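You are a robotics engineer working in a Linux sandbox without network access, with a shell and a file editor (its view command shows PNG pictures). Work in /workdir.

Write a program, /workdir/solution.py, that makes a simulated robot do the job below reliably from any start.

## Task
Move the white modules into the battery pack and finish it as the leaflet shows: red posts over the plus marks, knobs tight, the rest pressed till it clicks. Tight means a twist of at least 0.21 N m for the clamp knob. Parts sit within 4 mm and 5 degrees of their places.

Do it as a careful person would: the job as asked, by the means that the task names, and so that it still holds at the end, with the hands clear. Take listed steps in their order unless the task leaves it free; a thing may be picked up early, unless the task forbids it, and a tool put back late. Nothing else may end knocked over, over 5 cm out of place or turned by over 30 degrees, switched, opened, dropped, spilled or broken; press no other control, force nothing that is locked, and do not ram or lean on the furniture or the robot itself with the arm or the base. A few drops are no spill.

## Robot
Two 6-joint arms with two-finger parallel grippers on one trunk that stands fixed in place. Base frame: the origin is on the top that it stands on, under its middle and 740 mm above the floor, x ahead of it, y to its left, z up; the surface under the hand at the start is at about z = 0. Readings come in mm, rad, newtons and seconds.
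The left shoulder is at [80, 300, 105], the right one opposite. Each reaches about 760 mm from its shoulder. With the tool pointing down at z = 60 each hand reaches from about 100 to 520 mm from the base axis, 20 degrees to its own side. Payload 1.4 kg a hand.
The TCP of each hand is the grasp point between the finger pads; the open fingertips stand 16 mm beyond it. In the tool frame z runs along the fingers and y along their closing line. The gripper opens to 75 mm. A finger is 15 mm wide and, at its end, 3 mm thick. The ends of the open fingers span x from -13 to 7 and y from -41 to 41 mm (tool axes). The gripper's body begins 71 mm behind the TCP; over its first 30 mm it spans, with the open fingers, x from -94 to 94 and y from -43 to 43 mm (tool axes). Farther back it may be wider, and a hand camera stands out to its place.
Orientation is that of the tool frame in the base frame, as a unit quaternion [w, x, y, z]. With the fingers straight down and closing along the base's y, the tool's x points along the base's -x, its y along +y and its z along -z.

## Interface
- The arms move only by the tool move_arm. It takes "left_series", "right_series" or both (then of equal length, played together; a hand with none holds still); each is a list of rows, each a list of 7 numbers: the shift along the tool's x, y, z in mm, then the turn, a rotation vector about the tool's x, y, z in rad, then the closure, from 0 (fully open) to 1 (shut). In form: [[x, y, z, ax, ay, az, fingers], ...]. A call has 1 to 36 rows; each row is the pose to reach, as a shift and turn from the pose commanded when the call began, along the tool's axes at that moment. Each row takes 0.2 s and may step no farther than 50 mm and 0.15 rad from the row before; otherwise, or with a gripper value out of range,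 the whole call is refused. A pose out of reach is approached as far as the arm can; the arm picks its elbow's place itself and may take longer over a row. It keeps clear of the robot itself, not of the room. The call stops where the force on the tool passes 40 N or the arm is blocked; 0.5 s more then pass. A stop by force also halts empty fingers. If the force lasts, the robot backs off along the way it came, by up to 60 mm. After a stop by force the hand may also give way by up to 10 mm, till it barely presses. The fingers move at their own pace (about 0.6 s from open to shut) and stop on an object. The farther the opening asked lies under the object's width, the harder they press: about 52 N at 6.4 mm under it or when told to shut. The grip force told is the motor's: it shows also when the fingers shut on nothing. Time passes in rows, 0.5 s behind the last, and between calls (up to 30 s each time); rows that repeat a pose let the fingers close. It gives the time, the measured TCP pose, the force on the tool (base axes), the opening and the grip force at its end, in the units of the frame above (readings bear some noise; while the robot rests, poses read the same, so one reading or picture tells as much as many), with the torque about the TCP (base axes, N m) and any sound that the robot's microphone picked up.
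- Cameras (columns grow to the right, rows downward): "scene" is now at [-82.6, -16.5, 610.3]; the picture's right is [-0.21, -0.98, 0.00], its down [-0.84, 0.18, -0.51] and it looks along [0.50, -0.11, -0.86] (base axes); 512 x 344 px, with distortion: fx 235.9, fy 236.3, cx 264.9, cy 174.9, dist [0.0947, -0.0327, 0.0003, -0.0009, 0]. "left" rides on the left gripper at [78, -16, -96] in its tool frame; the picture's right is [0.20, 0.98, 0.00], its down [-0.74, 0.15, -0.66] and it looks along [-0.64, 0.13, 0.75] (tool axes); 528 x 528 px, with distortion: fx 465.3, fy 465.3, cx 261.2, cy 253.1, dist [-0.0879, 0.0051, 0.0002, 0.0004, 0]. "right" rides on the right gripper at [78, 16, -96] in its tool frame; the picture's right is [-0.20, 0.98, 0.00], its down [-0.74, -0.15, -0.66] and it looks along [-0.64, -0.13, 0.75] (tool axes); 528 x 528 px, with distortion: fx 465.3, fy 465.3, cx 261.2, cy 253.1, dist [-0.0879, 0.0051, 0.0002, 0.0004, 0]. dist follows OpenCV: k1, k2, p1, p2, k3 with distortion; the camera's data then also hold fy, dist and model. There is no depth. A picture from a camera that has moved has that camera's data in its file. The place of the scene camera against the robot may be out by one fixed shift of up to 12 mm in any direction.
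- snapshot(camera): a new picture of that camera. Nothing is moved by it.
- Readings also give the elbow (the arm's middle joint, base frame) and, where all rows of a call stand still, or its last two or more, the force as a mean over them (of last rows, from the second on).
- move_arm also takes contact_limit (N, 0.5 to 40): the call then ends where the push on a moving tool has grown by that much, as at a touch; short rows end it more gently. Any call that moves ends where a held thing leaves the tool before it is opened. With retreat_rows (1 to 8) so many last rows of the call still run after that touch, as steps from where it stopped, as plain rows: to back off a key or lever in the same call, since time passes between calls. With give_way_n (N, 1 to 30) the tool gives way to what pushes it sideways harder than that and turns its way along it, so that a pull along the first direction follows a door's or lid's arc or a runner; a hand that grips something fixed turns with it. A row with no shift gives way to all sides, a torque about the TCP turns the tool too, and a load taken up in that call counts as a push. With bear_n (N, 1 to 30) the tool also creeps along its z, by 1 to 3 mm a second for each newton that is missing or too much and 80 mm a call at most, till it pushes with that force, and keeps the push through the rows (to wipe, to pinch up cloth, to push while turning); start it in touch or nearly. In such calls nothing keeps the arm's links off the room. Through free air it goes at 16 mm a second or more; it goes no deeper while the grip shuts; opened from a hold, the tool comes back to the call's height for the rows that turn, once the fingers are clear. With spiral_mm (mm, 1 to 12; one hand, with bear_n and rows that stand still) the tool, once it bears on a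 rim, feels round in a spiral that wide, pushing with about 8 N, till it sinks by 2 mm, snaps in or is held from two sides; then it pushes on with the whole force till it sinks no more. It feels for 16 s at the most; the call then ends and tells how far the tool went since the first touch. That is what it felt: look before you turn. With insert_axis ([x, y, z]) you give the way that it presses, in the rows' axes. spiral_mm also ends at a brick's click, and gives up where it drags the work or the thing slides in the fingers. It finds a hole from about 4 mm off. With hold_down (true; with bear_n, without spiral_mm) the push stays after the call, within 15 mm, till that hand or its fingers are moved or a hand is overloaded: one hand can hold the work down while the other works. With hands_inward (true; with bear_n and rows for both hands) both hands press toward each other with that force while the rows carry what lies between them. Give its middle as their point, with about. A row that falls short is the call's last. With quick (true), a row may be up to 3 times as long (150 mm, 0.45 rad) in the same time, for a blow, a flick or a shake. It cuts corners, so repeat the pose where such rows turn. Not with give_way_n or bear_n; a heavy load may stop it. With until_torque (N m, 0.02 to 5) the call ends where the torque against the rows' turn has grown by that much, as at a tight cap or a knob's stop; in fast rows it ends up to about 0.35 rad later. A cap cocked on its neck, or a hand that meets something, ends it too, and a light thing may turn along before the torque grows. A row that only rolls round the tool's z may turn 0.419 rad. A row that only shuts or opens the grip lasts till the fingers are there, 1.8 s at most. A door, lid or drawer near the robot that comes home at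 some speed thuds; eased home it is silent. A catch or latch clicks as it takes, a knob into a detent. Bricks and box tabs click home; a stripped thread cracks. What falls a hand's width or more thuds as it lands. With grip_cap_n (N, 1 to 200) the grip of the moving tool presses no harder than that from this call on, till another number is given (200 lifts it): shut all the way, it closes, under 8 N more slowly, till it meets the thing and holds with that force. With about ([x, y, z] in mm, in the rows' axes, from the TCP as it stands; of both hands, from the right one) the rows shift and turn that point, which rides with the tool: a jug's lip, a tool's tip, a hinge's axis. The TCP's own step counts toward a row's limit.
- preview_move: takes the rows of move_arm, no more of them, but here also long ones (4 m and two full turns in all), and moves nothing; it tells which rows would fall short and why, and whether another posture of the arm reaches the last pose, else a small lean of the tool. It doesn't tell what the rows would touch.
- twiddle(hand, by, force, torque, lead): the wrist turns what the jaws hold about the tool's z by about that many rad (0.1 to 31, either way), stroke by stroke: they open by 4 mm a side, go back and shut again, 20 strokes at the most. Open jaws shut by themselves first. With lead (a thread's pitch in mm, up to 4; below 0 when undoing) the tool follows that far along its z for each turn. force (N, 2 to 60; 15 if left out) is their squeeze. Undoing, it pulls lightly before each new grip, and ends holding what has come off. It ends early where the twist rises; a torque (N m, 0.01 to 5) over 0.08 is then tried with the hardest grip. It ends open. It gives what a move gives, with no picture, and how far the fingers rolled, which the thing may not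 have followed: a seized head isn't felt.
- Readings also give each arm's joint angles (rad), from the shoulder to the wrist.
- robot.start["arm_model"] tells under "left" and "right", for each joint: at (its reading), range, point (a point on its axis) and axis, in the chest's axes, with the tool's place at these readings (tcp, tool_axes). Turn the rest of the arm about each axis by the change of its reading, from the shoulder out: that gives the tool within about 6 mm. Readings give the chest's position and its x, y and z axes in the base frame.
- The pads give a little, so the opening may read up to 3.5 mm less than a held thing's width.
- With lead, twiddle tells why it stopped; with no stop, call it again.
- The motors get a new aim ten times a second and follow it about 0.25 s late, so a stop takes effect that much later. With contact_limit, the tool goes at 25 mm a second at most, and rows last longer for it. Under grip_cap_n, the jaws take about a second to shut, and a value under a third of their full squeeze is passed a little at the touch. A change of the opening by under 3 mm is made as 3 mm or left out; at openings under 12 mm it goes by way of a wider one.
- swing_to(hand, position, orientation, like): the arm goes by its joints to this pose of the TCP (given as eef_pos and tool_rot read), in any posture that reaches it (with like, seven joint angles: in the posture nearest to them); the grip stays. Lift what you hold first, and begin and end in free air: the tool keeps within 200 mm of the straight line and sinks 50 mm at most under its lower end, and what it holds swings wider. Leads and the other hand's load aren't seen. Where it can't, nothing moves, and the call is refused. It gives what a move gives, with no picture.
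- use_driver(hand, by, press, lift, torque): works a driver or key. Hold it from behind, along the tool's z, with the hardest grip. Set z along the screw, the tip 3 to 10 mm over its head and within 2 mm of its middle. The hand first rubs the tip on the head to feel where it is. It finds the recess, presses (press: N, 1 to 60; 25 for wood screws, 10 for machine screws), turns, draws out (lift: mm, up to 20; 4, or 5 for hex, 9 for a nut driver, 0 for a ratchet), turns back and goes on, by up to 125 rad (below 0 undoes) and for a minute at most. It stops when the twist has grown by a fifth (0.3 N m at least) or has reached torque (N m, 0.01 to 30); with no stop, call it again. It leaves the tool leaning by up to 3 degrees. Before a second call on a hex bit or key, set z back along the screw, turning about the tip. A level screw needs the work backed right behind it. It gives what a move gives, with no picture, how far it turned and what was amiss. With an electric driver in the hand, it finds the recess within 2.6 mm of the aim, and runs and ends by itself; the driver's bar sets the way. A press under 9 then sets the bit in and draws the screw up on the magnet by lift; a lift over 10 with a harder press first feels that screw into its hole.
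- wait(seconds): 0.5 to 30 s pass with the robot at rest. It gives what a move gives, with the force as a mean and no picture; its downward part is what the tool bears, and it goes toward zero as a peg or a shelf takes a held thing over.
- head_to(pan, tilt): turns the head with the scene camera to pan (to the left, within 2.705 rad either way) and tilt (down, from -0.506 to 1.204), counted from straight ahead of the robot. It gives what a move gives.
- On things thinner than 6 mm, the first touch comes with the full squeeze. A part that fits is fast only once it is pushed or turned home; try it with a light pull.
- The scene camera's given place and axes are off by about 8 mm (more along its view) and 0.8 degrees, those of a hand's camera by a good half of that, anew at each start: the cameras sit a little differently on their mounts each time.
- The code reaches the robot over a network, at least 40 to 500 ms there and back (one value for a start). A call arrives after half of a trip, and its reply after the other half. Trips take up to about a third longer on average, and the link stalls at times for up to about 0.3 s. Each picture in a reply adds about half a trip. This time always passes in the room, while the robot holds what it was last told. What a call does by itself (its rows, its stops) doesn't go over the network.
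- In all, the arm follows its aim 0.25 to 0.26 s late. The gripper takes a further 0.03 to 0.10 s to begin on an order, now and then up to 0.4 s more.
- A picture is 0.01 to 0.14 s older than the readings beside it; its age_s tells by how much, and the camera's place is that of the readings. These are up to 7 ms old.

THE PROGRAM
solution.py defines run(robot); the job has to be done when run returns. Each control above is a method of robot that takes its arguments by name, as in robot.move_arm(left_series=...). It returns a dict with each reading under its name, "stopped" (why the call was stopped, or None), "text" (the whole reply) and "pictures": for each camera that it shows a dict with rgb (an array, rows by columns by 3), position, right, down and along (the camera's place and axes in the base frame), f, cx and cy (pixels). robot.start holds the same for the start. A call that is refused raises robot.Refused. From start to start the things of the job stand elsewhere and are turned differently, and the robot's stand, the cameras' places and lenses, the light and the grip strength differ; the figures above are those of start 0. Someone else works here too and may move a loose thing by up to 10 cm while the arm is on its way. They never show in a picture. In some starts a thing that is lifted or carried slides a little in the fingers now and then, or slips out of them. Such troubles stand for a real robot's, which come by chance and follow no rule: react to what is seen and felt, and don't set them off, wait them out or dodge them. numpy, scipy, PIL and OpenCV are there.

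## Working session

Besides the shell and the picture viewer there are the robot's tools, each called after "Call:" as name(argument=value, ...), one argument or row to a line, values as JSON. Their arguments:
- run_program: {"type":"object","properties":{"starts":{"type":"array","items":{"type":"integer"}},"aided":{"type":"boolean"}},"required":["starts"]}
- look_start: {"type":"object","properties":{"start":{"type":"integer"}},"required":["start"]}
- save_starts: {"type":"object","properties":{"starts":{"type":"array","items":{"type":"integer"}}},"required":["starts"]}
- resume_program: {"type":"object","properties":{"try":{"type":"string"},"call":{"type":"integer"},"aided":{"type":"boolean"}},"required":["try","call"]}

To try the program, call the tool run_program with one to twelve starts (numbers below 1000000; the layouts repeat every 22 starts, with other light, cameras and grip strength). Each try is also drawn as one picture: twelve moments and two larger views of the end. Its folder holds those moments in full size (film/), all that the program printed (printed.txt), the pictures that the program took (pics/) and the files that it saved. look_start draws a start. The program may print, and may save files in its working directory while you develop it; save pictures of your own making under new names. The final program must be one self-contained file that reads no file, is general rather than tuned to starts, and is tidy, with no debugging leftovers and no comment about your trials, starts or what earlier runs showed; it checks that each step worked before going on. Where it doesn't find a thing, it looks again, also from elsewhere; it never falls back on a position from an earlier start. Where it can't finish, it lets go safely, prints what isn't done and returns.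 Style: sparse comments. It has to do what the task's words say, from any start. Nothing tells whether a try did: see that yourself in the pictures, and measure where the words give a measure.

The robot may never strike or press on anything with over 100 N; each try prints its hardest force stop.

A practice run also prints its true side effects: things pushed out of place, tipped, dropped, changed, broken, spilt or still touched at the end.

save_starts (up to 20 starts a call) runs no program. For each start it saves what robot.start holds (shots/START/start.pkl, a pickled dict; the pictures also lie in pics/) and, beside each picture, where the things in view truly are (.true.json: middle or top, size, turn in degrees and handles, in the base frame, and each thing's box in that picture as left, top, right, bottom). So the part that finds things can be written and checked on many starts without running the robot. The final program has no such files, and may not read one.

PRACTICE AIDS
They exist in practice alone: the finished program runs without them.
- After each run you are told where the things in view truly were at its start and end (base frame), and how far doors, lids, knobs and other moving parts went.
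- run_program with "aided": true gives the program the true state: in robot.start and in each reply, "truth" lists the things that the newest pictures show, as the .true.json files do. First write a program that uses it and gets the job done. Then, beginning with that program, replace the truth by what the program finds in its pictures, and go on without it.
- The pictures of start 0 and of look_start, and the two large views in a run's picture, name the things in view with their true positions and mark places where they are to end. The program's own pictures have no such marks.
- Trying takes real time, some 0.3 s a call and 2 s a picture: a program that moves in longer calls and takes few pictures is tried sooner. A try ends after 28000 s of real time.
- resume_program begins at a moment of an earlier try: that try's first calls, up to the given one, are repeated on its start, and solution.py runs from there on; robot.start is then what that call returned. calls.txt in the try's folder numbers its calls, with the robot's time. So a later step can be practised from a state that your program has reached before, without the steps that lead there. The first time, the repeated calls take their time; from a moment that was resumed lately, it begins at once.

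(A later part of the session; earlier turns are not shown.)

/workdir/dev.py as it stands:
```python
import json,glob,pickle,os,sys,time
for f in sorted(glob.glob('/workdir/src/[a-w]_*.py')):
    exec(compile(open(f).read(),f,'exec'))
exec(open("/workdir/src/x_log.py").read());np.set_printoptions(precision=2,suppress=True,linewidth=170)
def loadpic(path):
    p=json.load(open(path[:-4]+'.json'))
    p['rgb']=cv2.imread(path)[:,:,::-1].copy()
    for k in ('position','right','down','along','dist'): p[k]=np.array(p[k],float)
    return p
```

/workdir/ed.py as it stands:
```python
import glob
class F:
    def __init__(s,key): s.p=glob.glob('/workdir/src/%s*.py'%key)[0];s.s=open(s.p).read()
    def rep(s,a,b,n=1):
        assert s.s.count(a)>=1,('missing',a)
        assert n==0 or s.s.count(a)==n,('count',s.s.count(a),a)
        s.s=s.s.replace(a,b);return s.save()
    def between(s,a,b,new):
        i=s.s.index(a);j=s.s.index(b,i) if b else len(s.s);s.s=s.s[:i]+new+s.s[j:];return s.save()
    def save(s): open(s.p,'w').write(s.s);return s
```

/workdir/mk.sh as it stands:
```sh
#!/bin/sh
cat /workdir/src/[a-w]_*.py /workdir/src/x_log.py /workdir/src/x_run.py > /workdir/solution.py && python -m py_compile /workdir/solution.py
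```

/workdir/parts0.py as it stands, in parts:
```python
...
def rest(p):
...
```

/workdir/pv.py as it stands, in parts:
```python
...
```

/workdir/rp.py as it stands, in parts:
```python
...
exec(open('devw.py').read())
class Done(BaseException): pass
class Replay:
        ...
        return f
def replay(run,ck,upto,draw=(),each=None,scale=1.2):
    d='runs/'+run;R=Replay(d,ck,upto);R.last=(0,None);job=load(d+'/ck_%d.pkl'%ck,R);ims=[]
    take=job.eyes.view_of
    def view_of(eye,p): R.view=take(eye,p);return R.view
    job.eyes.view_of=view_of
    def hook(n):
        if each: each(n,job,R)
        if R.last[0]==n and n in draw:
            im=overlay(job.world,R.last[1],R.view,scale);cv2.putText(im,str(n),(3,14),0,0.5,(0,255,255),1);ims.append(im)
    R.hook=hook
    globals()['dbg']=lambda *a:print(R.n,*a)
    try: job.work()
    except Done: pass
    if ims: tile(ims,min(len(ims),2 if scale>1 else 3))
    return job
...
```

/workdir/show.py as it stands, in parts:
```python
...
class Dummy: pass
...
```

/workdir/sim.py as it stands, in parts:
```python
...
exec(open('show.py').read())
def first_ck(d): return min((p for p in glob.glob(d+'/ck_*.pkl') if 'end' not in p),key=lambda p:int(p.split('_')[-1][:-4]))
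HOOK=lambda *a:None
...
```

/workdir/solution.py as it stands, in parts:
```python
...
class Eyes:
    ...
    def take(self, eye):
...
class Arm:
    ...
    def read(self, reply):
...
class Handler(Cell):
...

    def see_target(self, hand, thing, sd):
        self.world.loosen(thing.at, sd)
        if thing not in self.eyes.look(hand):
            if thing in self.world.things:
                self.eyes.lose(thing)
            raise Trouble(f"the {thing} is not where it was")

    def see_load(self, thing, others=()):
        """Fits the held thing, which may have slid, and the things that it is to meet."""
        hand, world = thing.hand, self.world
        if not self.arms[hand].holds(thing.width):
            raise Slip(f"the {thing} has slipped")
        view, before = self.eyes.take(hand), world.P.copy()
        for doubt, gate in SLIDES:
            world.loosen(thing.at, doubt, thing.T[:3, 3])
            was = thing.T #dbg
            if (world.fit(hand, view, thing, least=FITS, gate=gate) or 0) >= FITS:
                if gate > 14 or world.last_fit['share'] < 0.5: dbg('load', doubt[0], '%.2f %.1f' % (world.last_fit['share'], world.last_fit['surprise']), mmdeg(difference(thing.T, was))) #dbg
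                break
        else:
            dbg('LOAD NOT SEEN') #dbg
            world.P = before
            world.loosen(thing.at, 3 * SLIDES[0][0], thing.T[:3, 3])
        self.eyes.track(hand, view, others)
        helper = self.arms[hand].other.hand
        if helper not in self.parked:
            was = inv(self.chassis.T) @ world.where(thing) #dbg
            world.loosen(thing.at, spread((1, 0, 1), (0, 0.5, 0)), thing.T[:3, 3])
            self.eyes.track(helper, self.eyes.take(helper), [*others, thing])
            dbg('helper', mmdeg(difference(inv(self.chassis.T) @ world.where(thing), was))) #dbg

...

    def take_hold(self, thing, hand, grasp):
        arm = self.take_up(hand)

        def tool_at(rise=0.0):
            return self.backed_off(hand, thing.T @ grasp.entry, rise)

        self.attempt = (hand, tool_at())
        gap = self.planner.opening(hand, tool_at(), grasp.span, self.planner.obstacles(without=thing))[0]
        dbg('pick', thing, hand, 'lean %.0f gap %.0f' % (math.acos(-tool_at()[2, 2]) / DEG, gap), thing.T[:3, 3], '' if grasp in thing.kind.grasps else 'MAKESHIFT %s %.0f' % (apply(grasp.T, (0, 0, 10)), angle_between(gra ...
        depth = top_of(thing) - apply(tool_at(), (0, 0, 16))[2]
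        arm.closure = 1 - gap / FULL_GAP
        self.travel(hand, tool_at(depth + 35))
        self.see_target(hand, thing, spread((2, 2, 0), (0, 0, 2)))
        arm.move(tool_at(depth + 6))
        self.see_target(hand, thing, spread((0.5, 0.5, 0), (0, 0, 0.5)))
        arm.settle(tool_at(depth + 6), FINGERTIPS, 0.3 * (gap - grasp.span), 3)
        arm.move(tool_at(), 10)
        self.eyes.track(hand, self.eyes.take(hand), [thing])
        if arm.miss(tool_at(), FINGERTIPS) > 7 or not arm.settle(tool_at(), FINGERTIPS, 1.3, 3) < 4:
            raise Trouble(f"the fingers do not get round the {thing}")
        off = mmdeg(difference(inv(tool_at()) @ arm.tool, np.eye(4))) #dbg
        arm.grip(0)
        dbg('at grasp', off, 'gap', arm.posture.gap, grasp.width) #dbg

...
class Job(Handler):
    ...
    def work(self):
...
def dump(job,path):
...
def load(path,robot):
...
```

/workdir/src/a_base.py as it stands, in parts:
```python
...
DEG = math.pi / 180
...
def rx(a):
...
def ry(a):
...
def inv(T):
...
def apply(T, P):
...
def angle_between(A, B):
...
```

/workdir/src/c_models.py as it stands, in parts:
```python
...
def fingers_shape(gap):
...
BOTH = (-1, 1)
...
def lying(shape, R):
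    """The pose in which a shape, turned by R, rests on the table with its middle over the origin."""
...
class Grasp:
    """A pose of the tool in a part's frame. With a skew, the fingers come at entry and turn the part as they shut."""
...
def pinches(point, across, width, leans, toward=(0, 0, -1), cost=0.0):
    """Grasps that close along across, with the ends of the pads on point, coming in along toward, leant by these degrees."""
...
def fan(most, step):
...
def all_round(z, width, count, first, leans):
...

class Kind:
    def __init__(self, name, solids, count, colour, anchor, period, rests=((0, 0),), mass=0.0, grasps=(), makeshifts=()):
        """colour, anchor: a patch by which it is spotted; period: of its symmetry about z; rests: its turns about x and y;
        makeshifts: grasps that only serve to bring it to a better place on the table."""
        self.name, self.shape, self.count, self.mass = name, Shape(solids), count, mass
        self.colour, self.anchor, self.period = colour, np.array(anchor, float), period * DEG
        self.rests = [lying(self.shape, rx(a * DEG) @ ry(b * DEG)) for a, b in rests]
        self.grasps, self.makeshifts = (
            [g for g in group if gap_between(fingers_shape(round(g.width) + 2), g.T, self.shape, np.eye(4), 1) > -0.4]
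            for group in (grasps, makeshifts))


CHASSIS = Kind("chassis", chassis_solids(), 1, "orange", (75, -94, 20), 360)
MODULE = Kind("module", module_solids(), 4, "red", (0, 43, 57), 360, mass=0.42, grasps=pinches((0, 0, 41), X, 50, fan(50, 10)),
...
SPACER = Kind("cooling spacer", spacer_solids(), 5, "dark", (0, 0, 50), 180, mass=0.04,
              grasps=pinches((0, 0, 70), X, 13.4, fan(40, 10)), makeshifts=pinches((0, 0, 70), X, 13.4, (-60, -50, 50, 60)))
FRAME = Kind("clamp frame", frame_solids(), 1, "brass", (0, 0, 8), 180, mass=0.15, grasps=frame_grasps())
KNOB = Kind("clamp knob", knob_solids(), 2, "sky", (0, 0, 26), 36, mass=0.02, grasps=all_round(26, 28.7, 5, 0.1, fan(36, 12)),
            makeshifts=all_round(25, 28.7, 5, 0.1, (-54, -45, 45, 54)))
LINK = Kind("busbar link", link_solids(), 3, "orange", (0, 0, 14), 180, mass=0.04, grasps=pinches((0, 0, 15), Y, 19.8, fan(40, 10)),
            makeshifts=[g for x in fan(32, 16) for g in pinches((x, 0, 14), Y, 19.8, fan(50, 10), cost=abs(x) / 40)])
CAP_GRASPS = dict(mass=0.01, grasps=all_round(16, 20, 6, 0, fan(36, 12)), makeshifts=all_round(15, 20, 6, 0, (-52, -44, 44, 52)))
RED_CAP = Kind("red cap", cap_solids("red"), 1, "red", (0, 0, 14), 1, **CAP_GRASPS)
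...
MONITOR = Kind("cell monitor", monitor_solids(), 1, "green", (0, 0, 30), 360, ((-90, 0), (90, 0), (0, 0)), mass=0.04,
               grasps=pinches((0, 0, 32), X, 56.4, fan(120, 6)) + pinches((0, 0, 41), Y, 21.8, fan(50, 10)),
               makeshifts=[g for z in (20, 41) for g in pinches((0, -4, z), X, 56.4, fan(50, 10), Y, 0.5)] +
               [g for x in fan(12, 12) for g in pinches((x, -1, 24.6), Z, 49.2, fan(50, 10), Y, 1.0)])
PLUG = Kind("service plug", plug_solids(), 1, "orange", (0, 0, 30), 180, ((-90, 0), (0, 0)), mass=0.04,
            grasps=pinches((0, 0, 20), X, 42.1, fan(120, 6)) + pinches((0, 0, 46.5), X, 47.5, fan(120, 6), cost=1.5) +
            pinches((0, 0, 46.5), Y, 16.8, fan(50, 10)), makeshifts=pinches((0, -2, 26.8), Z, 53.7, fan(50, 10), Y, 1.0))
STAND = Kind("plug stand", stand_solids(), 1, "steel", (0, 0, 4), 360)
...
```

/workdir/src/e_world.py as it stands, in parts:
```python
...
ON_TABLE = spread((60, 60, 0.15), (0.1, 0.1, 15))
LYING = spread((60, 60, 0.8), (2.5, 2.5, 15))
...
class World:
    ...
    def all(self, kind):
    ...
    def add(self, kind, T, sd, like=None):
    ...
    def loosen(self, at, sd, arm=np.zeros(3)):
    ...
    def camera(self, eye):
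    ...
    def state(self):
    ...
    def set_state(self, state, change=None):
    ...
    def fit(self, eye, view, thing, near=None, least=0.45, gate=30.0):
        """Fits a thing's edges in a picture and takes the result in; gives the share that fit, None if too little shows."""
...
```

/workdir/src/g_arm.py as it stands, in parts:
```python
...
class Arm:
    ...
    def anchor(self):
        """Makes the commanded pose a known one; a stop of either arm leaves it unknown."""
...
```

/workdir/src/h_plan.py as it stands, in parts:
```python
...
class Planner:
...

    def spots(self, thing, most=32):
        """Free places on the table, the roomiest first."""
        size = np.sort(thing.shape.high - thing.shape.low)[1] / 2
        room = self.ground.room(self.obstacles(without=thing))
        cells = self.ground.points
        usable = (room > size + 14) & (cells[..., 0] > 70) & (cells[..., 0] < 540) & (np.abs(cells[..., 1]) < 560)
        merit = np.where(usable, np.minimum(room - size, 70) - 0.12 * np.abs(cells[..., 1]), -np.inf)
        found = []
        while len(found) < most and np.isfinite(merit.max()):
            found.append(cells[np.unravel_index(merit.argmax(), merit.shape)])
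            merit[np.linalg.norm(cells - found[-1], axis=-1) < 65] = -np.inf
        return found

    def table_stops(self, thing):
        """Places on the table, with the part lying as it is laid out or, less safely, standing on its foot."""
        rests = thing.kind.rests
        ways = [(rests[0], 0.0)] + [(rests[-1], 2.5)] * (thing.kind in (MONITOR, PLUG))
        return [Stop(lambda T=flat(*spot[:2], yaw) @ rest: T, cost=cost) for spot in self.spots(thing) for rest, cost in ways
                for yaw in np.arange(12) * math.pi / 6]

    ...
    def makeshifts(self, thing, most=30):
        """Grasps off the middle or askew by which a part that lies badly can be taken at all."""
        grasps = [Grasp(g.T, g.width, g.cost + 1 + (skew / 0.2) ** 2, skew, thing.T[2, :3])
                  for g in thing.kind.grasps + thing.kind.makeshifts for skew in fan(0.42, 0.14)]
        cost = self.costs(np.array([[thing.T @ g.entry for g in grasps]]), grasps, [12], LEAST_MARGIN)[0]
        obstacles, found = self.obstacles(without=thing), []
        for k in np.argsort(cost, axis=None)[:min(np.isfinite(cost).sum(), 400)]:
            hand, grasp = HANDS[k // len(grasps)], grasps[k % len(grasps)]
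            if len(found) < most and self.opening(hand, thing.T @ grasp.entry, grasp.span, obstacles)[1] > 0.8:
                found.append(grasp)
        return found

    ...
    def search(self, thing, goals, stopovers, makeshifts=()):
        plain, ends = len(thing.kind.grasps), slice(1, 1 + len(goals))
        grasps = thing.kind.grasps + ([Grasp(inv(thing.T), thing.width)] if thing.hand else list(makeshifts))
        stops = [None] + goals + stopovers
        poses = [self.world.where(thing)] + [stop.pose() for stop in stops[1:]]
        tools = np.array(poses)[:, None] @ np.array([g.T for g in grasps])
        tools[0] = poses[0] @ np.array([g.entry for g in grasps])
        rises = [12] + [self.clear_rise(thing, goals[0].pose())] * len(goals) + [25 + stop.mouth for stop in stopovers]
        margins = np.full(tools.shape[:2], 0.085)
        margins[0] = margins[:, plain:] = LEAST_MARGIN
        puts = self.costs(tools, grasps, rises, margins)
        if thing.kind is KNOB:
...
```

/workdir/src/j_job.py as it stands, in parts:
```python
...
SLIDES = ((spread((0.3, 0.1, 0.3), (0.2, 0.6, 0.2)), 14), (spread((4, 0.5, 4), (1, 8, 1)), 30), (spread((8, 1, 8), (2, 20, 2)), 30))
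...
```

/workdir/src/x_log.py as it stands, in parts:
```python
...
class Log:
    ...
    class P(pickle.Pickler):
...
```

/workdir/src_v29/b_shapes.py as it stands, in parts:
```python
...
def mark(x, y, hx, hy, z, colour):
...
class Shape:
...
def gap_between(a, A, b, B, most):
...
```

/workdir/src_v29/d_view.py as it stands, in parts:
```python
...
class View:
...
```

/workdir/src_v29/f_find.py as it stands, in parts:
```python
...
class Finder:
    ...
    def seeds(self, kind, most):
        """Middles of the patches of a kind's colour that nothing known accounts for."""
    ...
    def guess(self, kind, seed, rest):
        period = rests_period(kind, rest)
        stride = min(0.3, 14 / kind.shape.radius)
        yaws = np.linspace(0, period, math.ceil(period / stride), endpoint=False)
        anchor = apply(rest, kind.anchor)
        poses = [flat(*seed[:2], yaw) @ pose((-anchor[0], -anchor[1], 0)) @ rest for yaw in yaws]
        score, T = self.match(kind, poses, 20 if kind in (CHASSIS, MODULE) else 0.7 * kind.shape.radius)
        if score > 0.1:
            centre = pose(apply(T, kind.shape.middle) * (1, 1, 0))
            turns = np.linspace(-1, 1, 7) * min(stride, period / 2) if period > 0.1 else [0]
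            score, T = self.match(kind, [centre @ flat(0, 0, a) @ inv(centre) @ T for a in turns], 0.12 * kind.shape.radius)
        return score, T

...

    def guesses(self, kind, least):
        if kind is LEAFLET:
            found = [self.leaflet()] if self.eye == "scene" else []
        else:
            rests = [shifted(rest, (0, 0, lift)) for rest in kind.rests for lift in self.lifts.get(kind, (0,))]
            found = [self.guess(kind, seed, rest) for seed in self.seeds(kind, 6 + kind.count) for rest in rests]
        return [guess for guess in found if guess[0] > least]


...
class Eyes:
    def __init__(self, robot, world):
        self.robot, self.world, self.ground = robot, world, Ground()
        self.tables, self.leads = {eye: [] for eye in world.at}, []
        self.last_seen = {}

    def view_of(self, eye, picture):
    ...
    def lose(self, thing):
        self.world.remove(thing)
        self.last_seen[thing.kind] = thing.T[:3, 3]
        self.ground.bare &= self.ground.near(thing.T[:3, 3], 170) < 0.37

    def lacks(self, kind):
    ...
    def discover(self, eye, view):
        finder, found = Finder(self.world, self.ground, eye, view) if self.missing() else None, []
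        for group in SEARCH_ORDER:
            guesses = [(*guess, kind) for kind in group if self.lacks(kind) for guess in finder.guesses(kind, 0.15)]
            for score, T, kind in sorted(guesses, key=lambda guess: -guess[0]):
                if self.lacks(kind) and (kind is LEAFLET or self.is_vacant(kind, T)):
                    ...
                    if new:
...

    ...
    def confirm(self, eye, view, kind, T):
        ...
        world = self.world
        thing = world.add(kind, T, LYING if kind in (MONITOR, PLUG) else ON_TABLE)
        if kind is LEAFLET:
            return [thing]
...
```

```bash
cd /workdir && python - <<'E'
from ed import F
c=F('c')
c.between('class Kind:','CHASSIS = Kind','''def steep(points, across, width, least, most, toward=(0, 0, -1)):
    leans = np.outer(BOTH, np.arange(least, most + 1, 7)).ravel()
    return [g for point in points for g in pinches(point, across, width, leans, toward, 0.5)]


class Kind:
    def __init__(self, name, solids, count, colour, anchor, period, rests=((0, 0),), mass=0.0, grasps=(), makeshifts=(),
                 falls=(), rightings=()):
        """colour, anchor: a patch by which it is spotted; period: of its symmetry about z; rests: its turns about x and y;
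        makeshifts: grasps that only serve to bring it to a better place; falls, rightings: rests and grasps once it has fallen over."""
        self.name, self.shape, self.count, self.mass = name, Shape(solids), count, mass
        self.colour, self.anchor, self.period = colour, np.array(anchor, float), period * DEG
        self.rests, self.falls = ([lying(self.shape, rx(a * DEG) @ ry(b * DEG)) for a, b in group] for group in (rests, falls))
        self.grasps, self.makeshifts, self.rightings = (
            [g for g in group if gap_between(fingers_shape(round(g.width) + 2), g.T, self.shape, np.eye(4), 1) > -0.4]
            for group in (grasps, makeshifts, rightings))


''')
c.rep('''makeshifts=pinches((0, 0, 70), X, 13.4, (-60, -50, 50, 60)))''','''makeshifts=steep([(0, 0, 70)], X, 13.4, 50, 60),
              falls=((0, 90),), rightings=steep([(3 * s, 0, 70) for s in BOTH], Y, 22, 34, 104))''')
c.rep('''            makeshifts=all_round(25, 28.7, 5, 0.1, (-54, -45, 45, 54)))''','''            makeshifts=all_round(25, 28.7, 5, 0.1, (-54, -45, 45, 54)),
            falls=((0, 90), (0, 65), (0, 180)), rightings=steep([(0, 0, 23)], Y, 28.7, 41, 174))''')
c.rep('''fan(50, 10), cost=abs(x) / 40)])''','''fan(50, 10), cost=abs(x) / 40)],
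            falls=((90, 0), (0, 90)),
            rightings=steep([(0, 2, 9)], Z, 18, 0, 56, -Y) + steep([(0, 0, 13)], Y, 19.8, 45, 60))''')
c.rep('''makeshifts=all_round(15, 20, 6, 0, (-52, -44, 44, 52)))''','''makeshifts=all_round(15, 20, 6, 0, (-52, -44, 44, 52)),
                  falls=((0, 90),), rightings=steep([(2 * s, 0, 14) for s in BOTH], Y, 20, 41, 104))''')
c.rep('''Z, 49.2, fan(50, 10), Y, 1.0)])''','''Z, 49.2, fan(50, 10), Y, 1.0)],
               falls=((0, 90), (0, -90), (0, 180)),
               rightings=steep([(0, 0, 33)], Y, 21.8, 34, 174) + steep([(0, 0, 32)], X, 56.4, 126, 160))''')
c.rep('''Z, 53.7, fan(50, 10), Y, 1.0))''','''Z, 53.7, fan(50, 10), Y, 1.0),
            falls=((0, 85), (0, 180)),
            rightings=steep([(0, 0, 21)], Y, 25.8, 34, 174) + steep([(0, 0, 20)], X, 42.1, 126, 160))''')
f=F('f')
f.rep('''        anchor = apply(rest, kind.anchor)
        poses''','''        anchor, eye = apply(rest, kind.anchor), self.camera[:3, 3]
        seed = eye + (seed - eye) * (anchor[2] - eye[2]) / (seed[2] - eye[2])
        poses''')
f.rep('''    def guesses(self, kind, least):
''','''    def guesses(self, kind, least, fallen):
''')
f.rep('''            found = [self.guess(kind, seed, rest) for seed in self.seeds(kind, 6 + kind.count) for rest in rests]
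''','''            found = [self.guess(kind, seed, rest) for seed in self.seeds(kind, 6 + kind.count) for rest in rests + kind.falls * fallen]
''')
f.rep('finder.guesses(kind, 0.15)','finder.guesses(kind, 0.15, kind in self.lost)')
f.rep('''        self.last_seen = {}
''','''        self.last_seen, self.lost = {}, set()
''')
f.rep('''        self.last_seen[thing.kind] = thing.T[:3, 3]
''','''        self.last_seen[thing.kind] = thing.T[:3, 3]
        self.lost.add(thing.kind)
''')
f.rep('''        thing = world.add(kind, T, LYING if kind in (MONITOR, PLUG) else ON_TABLE)
''','''        thing = world.add(kind, T, LYING if kind in (MONITOR, PLUG) or T[2, 2] < 0.9 else ON_TABLE)
        thing.fallen = all(T[2, :3] @ rest[2, :3] < 0.95 for rest in kind.rests)
''')
h=F('h')
h.rep('''        """Places on the table, with the part lying as it is laid out or, less safely, standing on its foot."""
        rests = thing.kind.rests
        ways = [(rests[0], 0.0)] + [(rests[-1], 2.5)] * (thing.kind in (MONITOR, PLUG))
''','''        """Places on the table, with the part lying as it is laid out or, less safely, standing on its foot or otherwise."""
        rests = thing.kind.rests
        ways = [(rests[0], 0.0)] + [(rests[-1], 2.5)] * (thing.kind in (MONITOR, PLUG)) + [(T, 2.0) for T in thing.kind.falls * thing.fallen]
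''')
h.rep('''for spot in self.spots(thing) for rest, cost in ways''','''for spot in self.spots(thing, 32 if len(ways) < 3 else 16) for rest, cost in ways''')
h.rep('def spots(self, thing, most=32)','def spots(self, thing, most)')
h.rep('''        plain, ends = len(thing.kind.grasps), slice(1, 1 + len(goals))
        grasps = thing.kind.grasps + ([Grasp(inv(thing.T), thing.width)] if thing.hand else list(makeshifts))
''','''        grasps = thing.kind.grasps + thing.kind.rightings * thing.fallen
        plain, ends = len(grasps), slice(1, 1 + len(goals))
        grasps += [Grasp(inv(thing.T), thing.width)] if thing.hand else makeshifts
''')
h.rep('''                  for g in thing.kind.grasps + thing.kind.makeshifts for skew''','''                  for g in thing.kind.grasps + thing.kind.makeshifts + thing.kind.rightings * thing.fallen for skew''')
E
./mk.sh; export OMP_NUM_THREADS=1 OPENBLAS_NUM_THREADS=1; (python sim.py 0 > /tmp/s0 2>&1 &) ; sed -n 255,272p runs/029_start24/dbg.txt | cut -c1-150; python rp.py 029_start24 711 724 712 715 717 721 2>&1 | tail -5 | cut -c1-200
```

```text
702 costs [8.1]
702 pick cell monitor left lean 42 gap 63 [114.8 717.2  10.3] 
710 at grasp [-0.5 -0.8 -0.1 | 0.1 -0.1 0.1] gap 55.0 56.4
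712 load 0.3 0.42 2.7 [-1.4 -0.3 -1.1 | 0.4 -1.8 0.3]
712 ---
712 put cell monitor None lean 50 [190. -60.   0.]
715 load 4.0 0.46 2.8 [5.8 0.7 6.8 | -0.8 11.0 -0.4]
717 load 0.3 0.39 0.3 [-0.1 0.2 -0.1 | -0.2 -0.2 -0.2]
718 over [0.3 -1.4 4.0 | -0.3 -0.5 -0.1] down [-0.3 2.0 -0.8 | 0.7 -0.2 0.1] []
721 ---
721 costs [0.1]
721 pick cell monitor left lean 10 gap 42 [188.4 -61.3   0. ] 
723 TROUBLE the cell monitor is not where it was
724 ---
727 search ['cell monitor'] [190. -60.   0.]
727 costs [8.1]
727 pick cell monitor right lean 42 gap 63 [197.2 -57.7  10.2] 
736 at grasp [0.5 0.6 -0.2 | -0.1 -0.1 -0.3] gap 55.2 56.4
  File "/workdir/rp.py", line 25, in replay
    d='runs/'+run;R=Replay(d,ck,upto);R.last=(0,None);job=load(d+'/ck_%d.pkl'%ck,R);ims=[]
                                                          ~~~~^^^^^^^^^^^^^^^^^^^^^
  File "<string>", line 44, in load
FileNotFoundError: [Errno 2] No such file or directory: 'runs/029_start24/ck_711.pkl'
```

```bash
cd /workdir && export OMP_NUM_THREADS=1 OPENBLAS_NUM_THREADS=1; python rp.py 029_start24 702 722 712 715 717 721 2>&1 | tail -22 | cut -c1-200
```

```text
702 costs [8.3]
702 pick cell monitor left lean 42 gap 63 [114.75 717.15  10.25] 
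702 snapshot
703 left 24 tool [ 90.73 638.04  69.97] z [ 1.91  6.51 -7.35] F [0.1, -0.1, -0.1] gap 63.6 q [ 85.37  -9.94 133.92  15.81   6.97   8.58]
704 snapshot
705 left 7 tool [ 98.23 662.23  39.42] z [ 1.82  6.42 -7.45] F [-0.2, 0.4, -0.7] gap 63.6 q [ 84.06  -0.74 132.98   8.19   5.65   7.51]
706 snapshot
707 left 6 tool [ 99.78 663.55  40.35] z [ 1.8   6.4  -7.47] F [-1.3, 0.5, -0.5] gap 63.6 q [ 83.67  -0.46 132.27   8.78   5.27   7.34]
708 left 8 tool [105.49 682.23  18.71] z [ 1.81  6.41 -7.45] F [0.3, 0.6, 0.2] gap 63.6 q [ 83.05   6.22 130.97   3.18   4.9    6.93]
709 snapshot
710 at grasp [-0.5 -0.8 -0.1 | 0.1 -0.1 0.1] gap 55.0 56.4
710 left 1 tool [105.81 682.39  18.71] z [ 1.8   6.42 -7.45] F [0.0, -1.2, 0.2] gap 55.0 q [ 82.97   6.16 131.06   3.04   4.81   6.98]
711 left 7 tool [105.48 682.46  37.83] z [ 1.81  6.41 -7.46] F [0.2, 0.6, -1.0] gap 55.0 q [ 83.03   3.83 128.52   8.01   4.89   6.92]
712 load 0.3 0.42 2.7 [-1.4 -0.3 -1.1 | 0.4 -1.8 0.3]
712 put cell monitor None lean 40 [321.3  12.3  10.9]
712 snapshot
713 left 36 tool [201.72 -36.71 201.66] z [-5.08 -5.19 -6.87] F [-5.0, 1.7, -3.1] gap 55.0 q [-42.28  20.79  81.43  82.99  46.66 -65.98]
714 left 12 tool [195.9  -55.93  64.61] z [-6.62 -3.71 -6.51] F [-1.9, 1.4, -1.1] gap 55.0 q [-45.26  39.7   87.13  73.56  47.02 -67.57]
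DIVERGED at 715 snapshot move_arm
```

View /workdir/v/m.png

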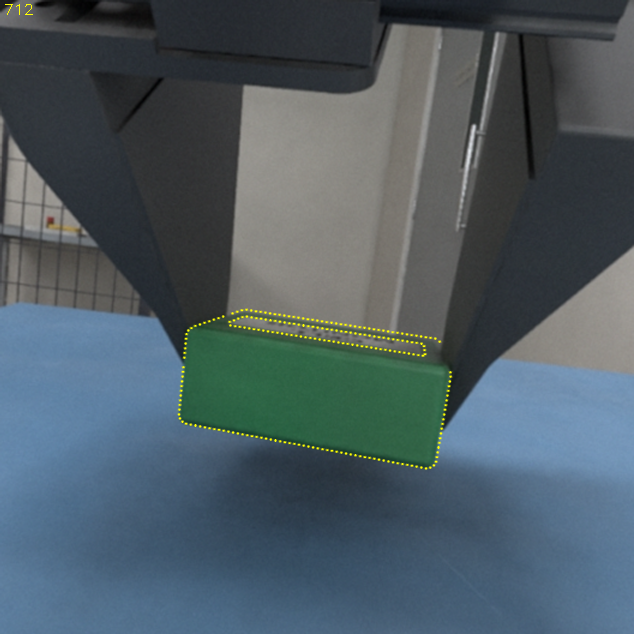

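```bash
cd /workdir && python pv.py 029_start24 712 723 3 0.75; cat /tmp/s0
```

```text
22 missing ['black cap'] modu 0R 0L 3LtR 7LtR | spac 0R 0R 0R 0R 1R | fram 1R | knob 1R 1R | link 1R 1R 4R | cap 0R | cap  | moni 8LuR | plug 10LsL 10s
```

View /workdir/v/m.png

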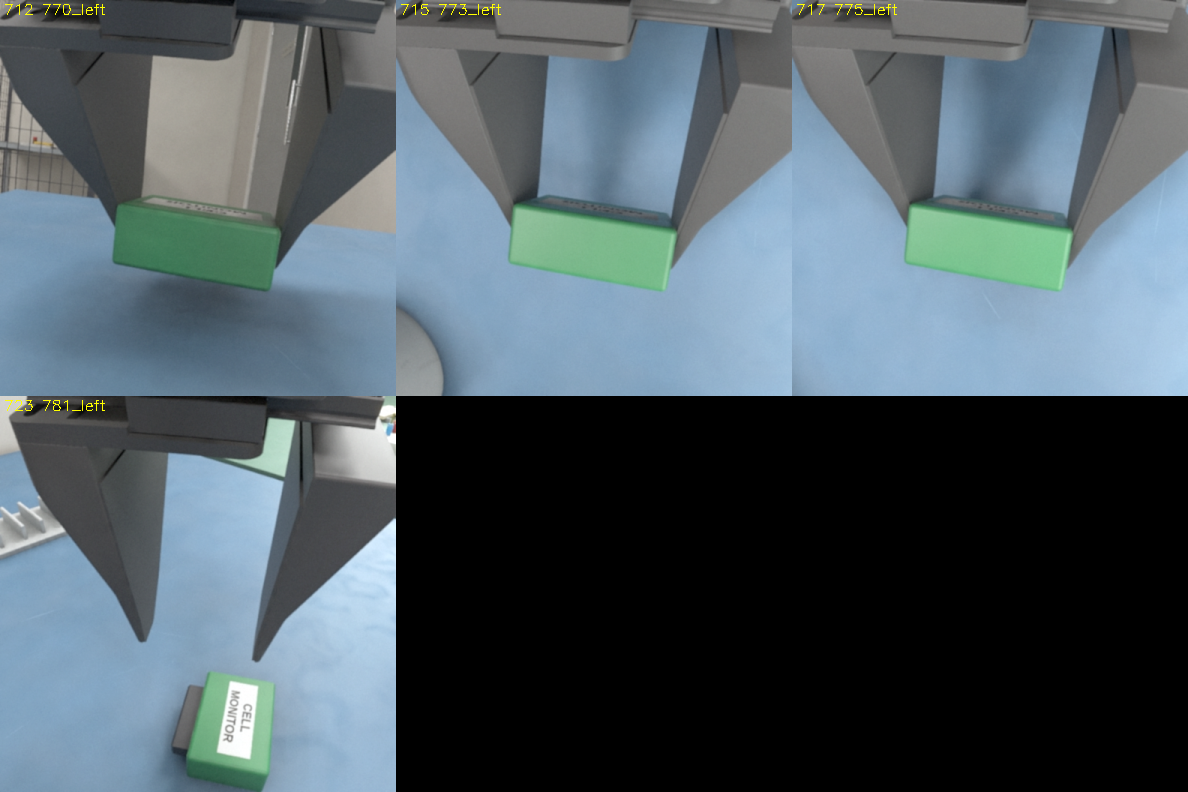

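```bash
cd /workdir && cat fitgeo.py | head -20; cat > mkfits.py <<'E'
# replays a run with its own code and stores the world before each picture that is fitted
import sys,glob,os,pickle
run=sys.argv[1];d='runs/'+run
src=open('rp.py').read()
exec(open(d+'/solution.py').read())
import re
def loadpic(p):
    j=json.load(open(p[:-4]+'.json'));j['rgb']=cv2.imread(p)[:,:,::-1].copy();return j
exec(src[src.index('class Done'):src.index('def replay')])
cks=sorted(int(p.split('_')[-1][:-4]) for p in glob.glob(d+'/ck_*.pkl') if 'end' not in p)
os.makedirs('fits/'+run,exist_ok=True);index=[]
dbg=lambda *a:None
for ck,nxt in zip(cks,cks[1:]+[cks[-1]+60]):
    R=Replay(d,ck,nxt);R.hook=lambda n:None;R.last=(0,None);job=load(d+'/ck_%d.pkl'%ck,R);R.upto=min(nxt,R.base+len(R.calls))
    def view_of(eye,p,take=job.eyes.view_of):
        v=take(eye,p);fr=sys._getframe(2);names=[]
        while fr and len(names)<3: names.append((fr.f_code.co_name,fr.f_locals.get('thing')));fr=fr.f_back
        name,thing=next(((n,t) for n,t in names if n in('see_load','see_target','check','take_hold')),(None,None))
        if name:
            saved=job.eyes.__dict__.pop('view_of');dump(job,'fits/%s/%d.pkl'%(run,R.n));job.eyes.view_of=saved
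            index.append((R.n,name,eye,job.world.things.index(thing),thing.kind.name,R.pics[R.n],ck))
        return v
    job.eyes.view_of=view_of
    try: job.work()
    except Done: pass
pickle.dump(index,open('fits/%s/index.pkl'%run,'wb'));print(run,len(index))
E
grep -n "def loadpic" -A6 dev.py fitgeo.py | head -20; export OMP_NUM_THREADS=1 OPENBLAS_NUM_THREADS=1; cat /tmp/s0
```

```text
exec(open('dev.py').read())
def twist(x): return pose(x[:3],rot(x[3:]))
def draw(view,items,scale=1):
    im=np.clip(view.rgb,0,255).astype(np.uint8)[:,:,::-1].copy()
    im=cv2.resize(im,None,fx=scale,fy=scale,interpolation=cv2.INTER_CUBIC)
    for uv,w in items:
        for p,a in zip(uv,w):
            cv2.circle(im,(int((p[0]+0.5)*scale*16-8),int((p[1]+0.5)*scale*16-8)),12,(0,255,0) if a>0.4 else (255,0,255),-1,cv2.LINE_AA,4)
    return im
def coarse(view,cam,scene,index,R=60,rolls=(-4,-2,0,2,4)):
    E=Edges(view,cam,scene,index,step=6,most=300,border=30)
    best=(-1,None)
    Q=apply(inv(cam)@scene[index][1],E.points)
    g=np.arange(-R,R+1,4.0)/view.f[0]
    V=np.array([(a,b,c*DEG) for a in g for b in g for c in rolls])
    Rs=Rotation.from_rotvec(V).as_matrix()
    uv=view.project(np.einsum('gij,nj->ngi',Rs,Q))
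    sc=E.agreement(view,uv,3.5)
    k=sc.argmax()
    return cam@pose((0,0,0),Rs[k].T),sc[k]
dev.py:5:def loadpic(path):
dev.py-6-    p=json.load(open(path[:-4]+'.json'))
dev.py-7-    p['rgb']=cv2.imread(path)[:,:,::-1].copy()
dev.py-8-    for k in ('position','right','down','along','dist'): p[k]=np.array(p[k],float)
dev.py-9-    return p
22 missing ['black cap'] modu 0R 0L 3LtR 7LtR | spac 0R 0R 0R 0R 1R | fram 1R | knob 1R 1R | link 1R 1R 4R | cap 0R | cap  | moni 8LuR | plug 10LsL 10s
24 missing [] modu 0L 0L 3LtL 3L | spac 1L 2L 2L 3RtL 4RtL | fram 1L | knob 1L 4RtL | link 0L 1L 4RtL | cap 2R | cap 3RtL | moni 8LuL | plug 9LtL 14s
27 missing [] modu 0L 0L 0L 1L | spac 0R 0R 0R 1R 2R | fram 1L | knob 0R 4RtL | link 1R 4RtR 5RtR | cap 2R | cap 0R | moni 6LsL | plug 6LtL 5s
33 missing ['busbar link'] modu 0L 1L 4LtL 11*LtL | spac 1R 2R 2L 2R 3RtL | fram 1L | knob 1L 8RtR | link 1L 1L | cap 1R | cap 0L | moni 11LtLsL | plug 6LtR 12s
```

```bash
cd /workdir && python - <<'E'
s=open('mkfits.py').read()
s=s.replace("j['rgb']=cv2.imread(p)[:,:,::-1].copy();return j","j['rgb']=cv2.imread(p)[:,:,::-1].copy();j.update({k:np.array(j[k],float) for k in ('position','right','down','along','dist')});return j")
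open('mkfits.py','w').write(s)
E
export OMP_NUM_THREADS=1 OPENBLAS_NUM_THREADS=1; (for r in 029_start22 029_start24; do python mkfits.py $r 2>&1 | tail -3; done > /tmp/f1 &) ; for r in 029_start3 029_start36; do python mkfits.py $r 2>&1 | tail -3; done; sleep 20; cat /tmp/f1 /tmp/s0
```

```text
    os.makedirs('fits/'+run,exist_ok=True);index=[]
                ~~~~~~~^~~~
TypeError: can only concatenate str (not "function") to str
    os.makedirs('fits/'+run,exist_ok=True);index=[]
                ~~~~~~~^~~~
TypeError: can only concatenate str (not "function") to str
    os.makedirs('fits/'+run,exist_ok=True);index=[]
                ~~~~~~~^~~~
TypeError: can only concatenate str (not "function") to str
    os.makedirs('fits/'+run,exist_ok=True);index=[]
                ~~~~~~~^~~~
TypeError: can only concatenate str (not "function") to str
22 missing ['black cap'] modu 0R 0L 3LtR 7LtR | spac 0R 0R 0R 0R 1R | fram 1R | knob 1R 1R | link 1R 1R 4R | cap 0R | cap  | moni 8LuR | plug 10LsL 10s
24 missing [] modu 0L 0L 3LtL 3L | spac 1L 2L 2L 3RtL 4RtL | fram 1L | knob 1L 4RtL | link 0L 1L 4RtL | cap 2R | cap 3RtL | moni 8LuL | plug 9LtL 14s
27 missing [] modu 0L 0L 0L 1L | spac 0R 0R 0R 1R 2R | fram 1L | knob 0R 4RtL | link 1R 4RtR 5RtR | cap 2R | cap 0R | moni 6LsL | plug 6LtL 5s
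33 missing ['busbar link'] modu 0L 1L 4LtL 11*LtL | spac 1R 2R 2L 2R 3RtL | fram 1L | knob 1L 8RtR | link 1L 1L | cap 1R | cap 0L | moni 11LtLsL | plug 6LtR 12s
36 missing [] modu 0L 0L 0L drag34/119 4L | spac 0L 1L 2L 3RtL 3L | fram 1L | knob 2L 4RtL | link 0L 0L 4L | cap 0L | cap 4RtL | moni 11*LuL | plug 10LtL 15s
41 missing [] modu 0L 0L 0L 11*LtL | spac 0L 1L 1L 4RtL 4RtL | fram 1L | knob 3L 4RtL | link 1L 1L 4RtL | cap 1R | cap 0L | moni drag0/119 drag0/69 NONE(72,440,11) | plug 15*LtL 11s
```

```bash
cd /workdir && sed -i "s/^run=sys.argv\[1\];d='runs\/'+run/RUN=sys.argv[1];d='runs\/'+RUN/; s/'fits\/'+run/'fits\/'+RUN/; s/%(run,R.n)/%(RUN,R.n)/; s/%run,'wb'));print(run/%RUN,'wb'));print(RUN/" mkfits.py && export OMP_NUM_THREADS=1 OPENBLAS_NUM_THREADS=1; (for r in 029_start22 029_start24; do python mkfits.py $r 2>&1 | tail -3; done > /tmp/f1 &) ; for r in 029_start3 029_start36; do python mkfits.py $r 2>&1 | tail -3; done; sleep 20; cat /tmp/f1
```

```text
Trying again: the right arm was stopped: stopped in row 36 (right hand): the held thing left the tool; the commanded pose is now the measured one
DIVERGED at 791 snapshot swing_to
029_start3 177
Trying again: the right arm is held up
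Trying again: the right arm is held up
029_start36 201
Trying again: no service plug was found within reach
Trying again: no service plug was found within reach
029_start22 189
```

```bash
cd /workdir && python - <<'E'
from ed import F
F('c').rep('mark(0, 31.2, 23, 8.2, 10.9, "white")','mark(0, 31.2, 23, 8.2, 10.9, "shiny")')
E
./mk.sh; cat > t44.py <<'E'
import sys;A=sys.argv[1:];sys.argv=['x']
exec(open('show.py').read())
def cases(runs,names):
    for run in runs:
        for n,name,eye,k,kind,pic,ck in pickle.load(open(f'fits/{run}/index.pkl','rb')):
            if name in names:
                job=load(f'fits/{run}/{n}.pkl',Dummy());p=loadpic(pic)
                view=View(p,np.median(job.eyes.tables[eye],axis=0))
                yield run,n,name,eye,job,job.world.things[k],view
if A:
  out=[]
  for run,n,name,eye,job,thing,view in cases(A[1:],('see_load',)):
    if thing.hand!=eye: continue
    W=job.world;st,P=W.state(),W.P.copy();row=[]
    for doubt,gate in SLIDES[:2]:
        W.loosen(thing.at,doubt,thing.T[:3,3]);was=thing.T;g=apply(thing.T,thing.shape.middle)
        s=W.fit(eye,view,thing,least=0.01,gate=99) or 0
        row.append((s,W.last_fit['surprise'],np.linalg.norm(apply(thing.T,thing.shape.middle)-g),angle_between(thing.T,was)/DEG))
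        W.set_state(st);W.P=P.copy()
    out.append((run,n,thing.kind.name,row))
  pickle.dump(out,open('/tmp/l%s.pkl'%A[0],'wb'))
E
export OMP_NUM_THREADS=1 OPENBLAS_NUM_THREADS=1; sleep 30; cat /tmp/f1 | tail -1; python t44.py 0 029_start22 029_start24 & python t44.py 1 029_start3 029_start36; wait; python - <<'E'
import pickle,numpy as np
L=pickle.load(open('/tmp/l0.pkl','rb'))+pickle.load(open('/tmp/l1.pkl','rb'))
for k in sorted({l[2] for l in L}):
    x=np.array([l[3][0][0] for l in L if l[2]==k]);print(k,len(x),np.percentile(x,[0,10,50,90]).round(2))
for r,n,k,(a,b) in L:
    if a[0]<0.42 or a[1]>10 or b[0]-a[0]>0.06 or b[2]>2.5 or b[3]>4: print(r[9:],n,k,'%.2f %.0f %.1f %.1f |'%a,'%.2f %.0f %.1f %.1f'%b)
E
```

```text
029_start22 189
black cap 18 [0.69 0.71 0.74 0.78]
busbar link 41 [0.44 0.55 0.64 0.71]
cell monitor 37 [0.37 0.39 0.66 0.74]
clamp frame 12 [0.54 0.55 0.61 0.71]
clamp knob 30 [0.51 0.57 0.6  0.65]
cooling spacer 73 [0.36 0.43 0.57 0.69]
module 67 [0.23 0.58 0.65 0.71]
red cap 12 [0.35 0.44 0.59 0.7 ]
service plug 30 [0.04 0.46 0.61 0.7 ]
22 239 cooling spacer 0.38 11 0.4 0.9 | 0.54 2 5.4 1.1
22 241 cooling spacer 0.37 2 0.2 0.4 | 0.69 4 5.4 2.3
22 279 cooling spacer 0.69 12 1.6 2.4 | 0.69 5 1.6 2.5
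22 685 cell monitor 0.38 2 0.4 0.6 | 0.76 1 2.5 6.0
22 784 cell monitor 0.44 1 0.4 0.5 | 0.74 1 2.1 5.7
22 789 cell monitor 0.59 0 0.1 0.0 | 0.76 0 1.1 2.8
24 164 cooling spacer 0.49 13 2.2 3.2 | 0.56 5 2.0 2.7
24 166 cooling spacer 0.37 9 0.6 1.6 | 0.41 0 0.3 1.6
24 168 cooling spacer 0.39 1 0.1 0.2 | 0.48 2 0.7 1.5
24 184 cooling spacer 0.51 9 1.5 1.7 | 0.49 5 3.6 2.3
24 211 cooling spacer 0.42 1 0.1 0.2 | 0.51 1 0.8 0.9
24 253 cooling spacer 0.50 10 1.3 2.3 | 0.50 11 8.4 5.1
24 255 cooling spacer 0.46 3 0.3 0.3 | 0.53 2 0.9 1.5
24 257 cooling spacer 0.57 4 0.3 0.4 | 0.64 3 0.9 1.7
24 293 cooling spacer 0.55 13 1.6 2.6 | 0.50 0 0.6 0.8
24 295 cooling spacer 0.52 2 0.2 0.3 | 0.64 3 1.0 1.7
24 715 cell monitor 0.37 2 0.4 0.9 | 0.38 0 0.7 1.2
24 717 cell monitor 0.39 0 0.1 0.4 | 0.39 2 3.7 10.0
24 738 cell monitor 0.72 14 2.5 5.6 | 0.38 0 1.4 0.9
24 740 cell monitor 0.71 2 0.4 0.6 | 0.43 3 2.9 6.0
24 742 cell monitor 0.54 1 0.3 0.6 | 0.44 4 2.8 6.5
24 806 service plug 0.60 3 0.8 1.2 | 0.62 1 3.2 0.6
24 832 service plug 0.60 6 1.6 0.8 | 0.58 2 2.6 0.8
3 54 module 0.68 69 2.5 0.8 | 0.70 1 3.0 0.8
3 100 module 0.23 14 0.9 0.7 | 0.73 3 6.6 1.4
3 209 cooling spacer 0.54 3 0.2 0.4 | 0.61 1 0.4 0.9
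3 294 cooling spacer 0.47 4 0.2 0.4 | 0.45 10 4.4 5.8
3 312 cooling spacer 0.63 1 0.4 0.6 | 0.52 8 7.5 9.7
3 708 cell monitor 0.38 2 0.4 0.4 | 0.38 0 0.9 0.8
3 710 cell monitor 0.37 1 0.2 0.3 | 0.37 0 0.4 0.4
3 779 service plug 0.21 15 1.0 1.4 | 0.66 3 4.0 1.6
3 781 service plug 0.57 1 0.3 0.5 | 0.65 1 2.9 3.2
36 148 module 0.42 28 1.2 0.9 | 0.64 5 0.6 1.9
36 203 cooling spacer 0.43 2 0.2 0.3 | 0.67 4 1.0 2.0
36 205 cooling spacer 0.47 0 0.0 0.0 | 0.67 2 0.8 1.6
36 224 cooling spacer 0.52 25 0.7 1.0 | 0.53 2 2.5 1.3
36 226 cooling spacer 0.51 3 0.5 0.1 | 0.64 1 3.7 0.9
36 243 cooling spacer 0.61 13 1.8 2.1 | 0.49 3 4.3 2.4
36 245 cooling spacer 0.38 0 0.2 0.1 | 0.64 6 1.4 2.4
36 247 cooling spacer 0.36 0 0.1 0.0 | 0.64 6 1.4 2.4
36 268 cooling spacer 0.49 14 0.4 0.8 | 0.45 1 2.3 1.9
36 345 clamp frame 0.54 4 1.3 0.9 | 0.55 1 3.0 1.1
36 347 clamp frame 0.55 4 1.0 0.4 | 0.56 2 2.8 1.0
36 649 red cap 0.35 0 0.0 0.2 | 0.35 0 0.1 0.3
36 751 service plug 0.04 5 0.9 0.7 | 0.03 11 11.3 23.8
36 817 service plug 0.60 16 0.7 2.3 | 0.65 0 1.3 2.8
```

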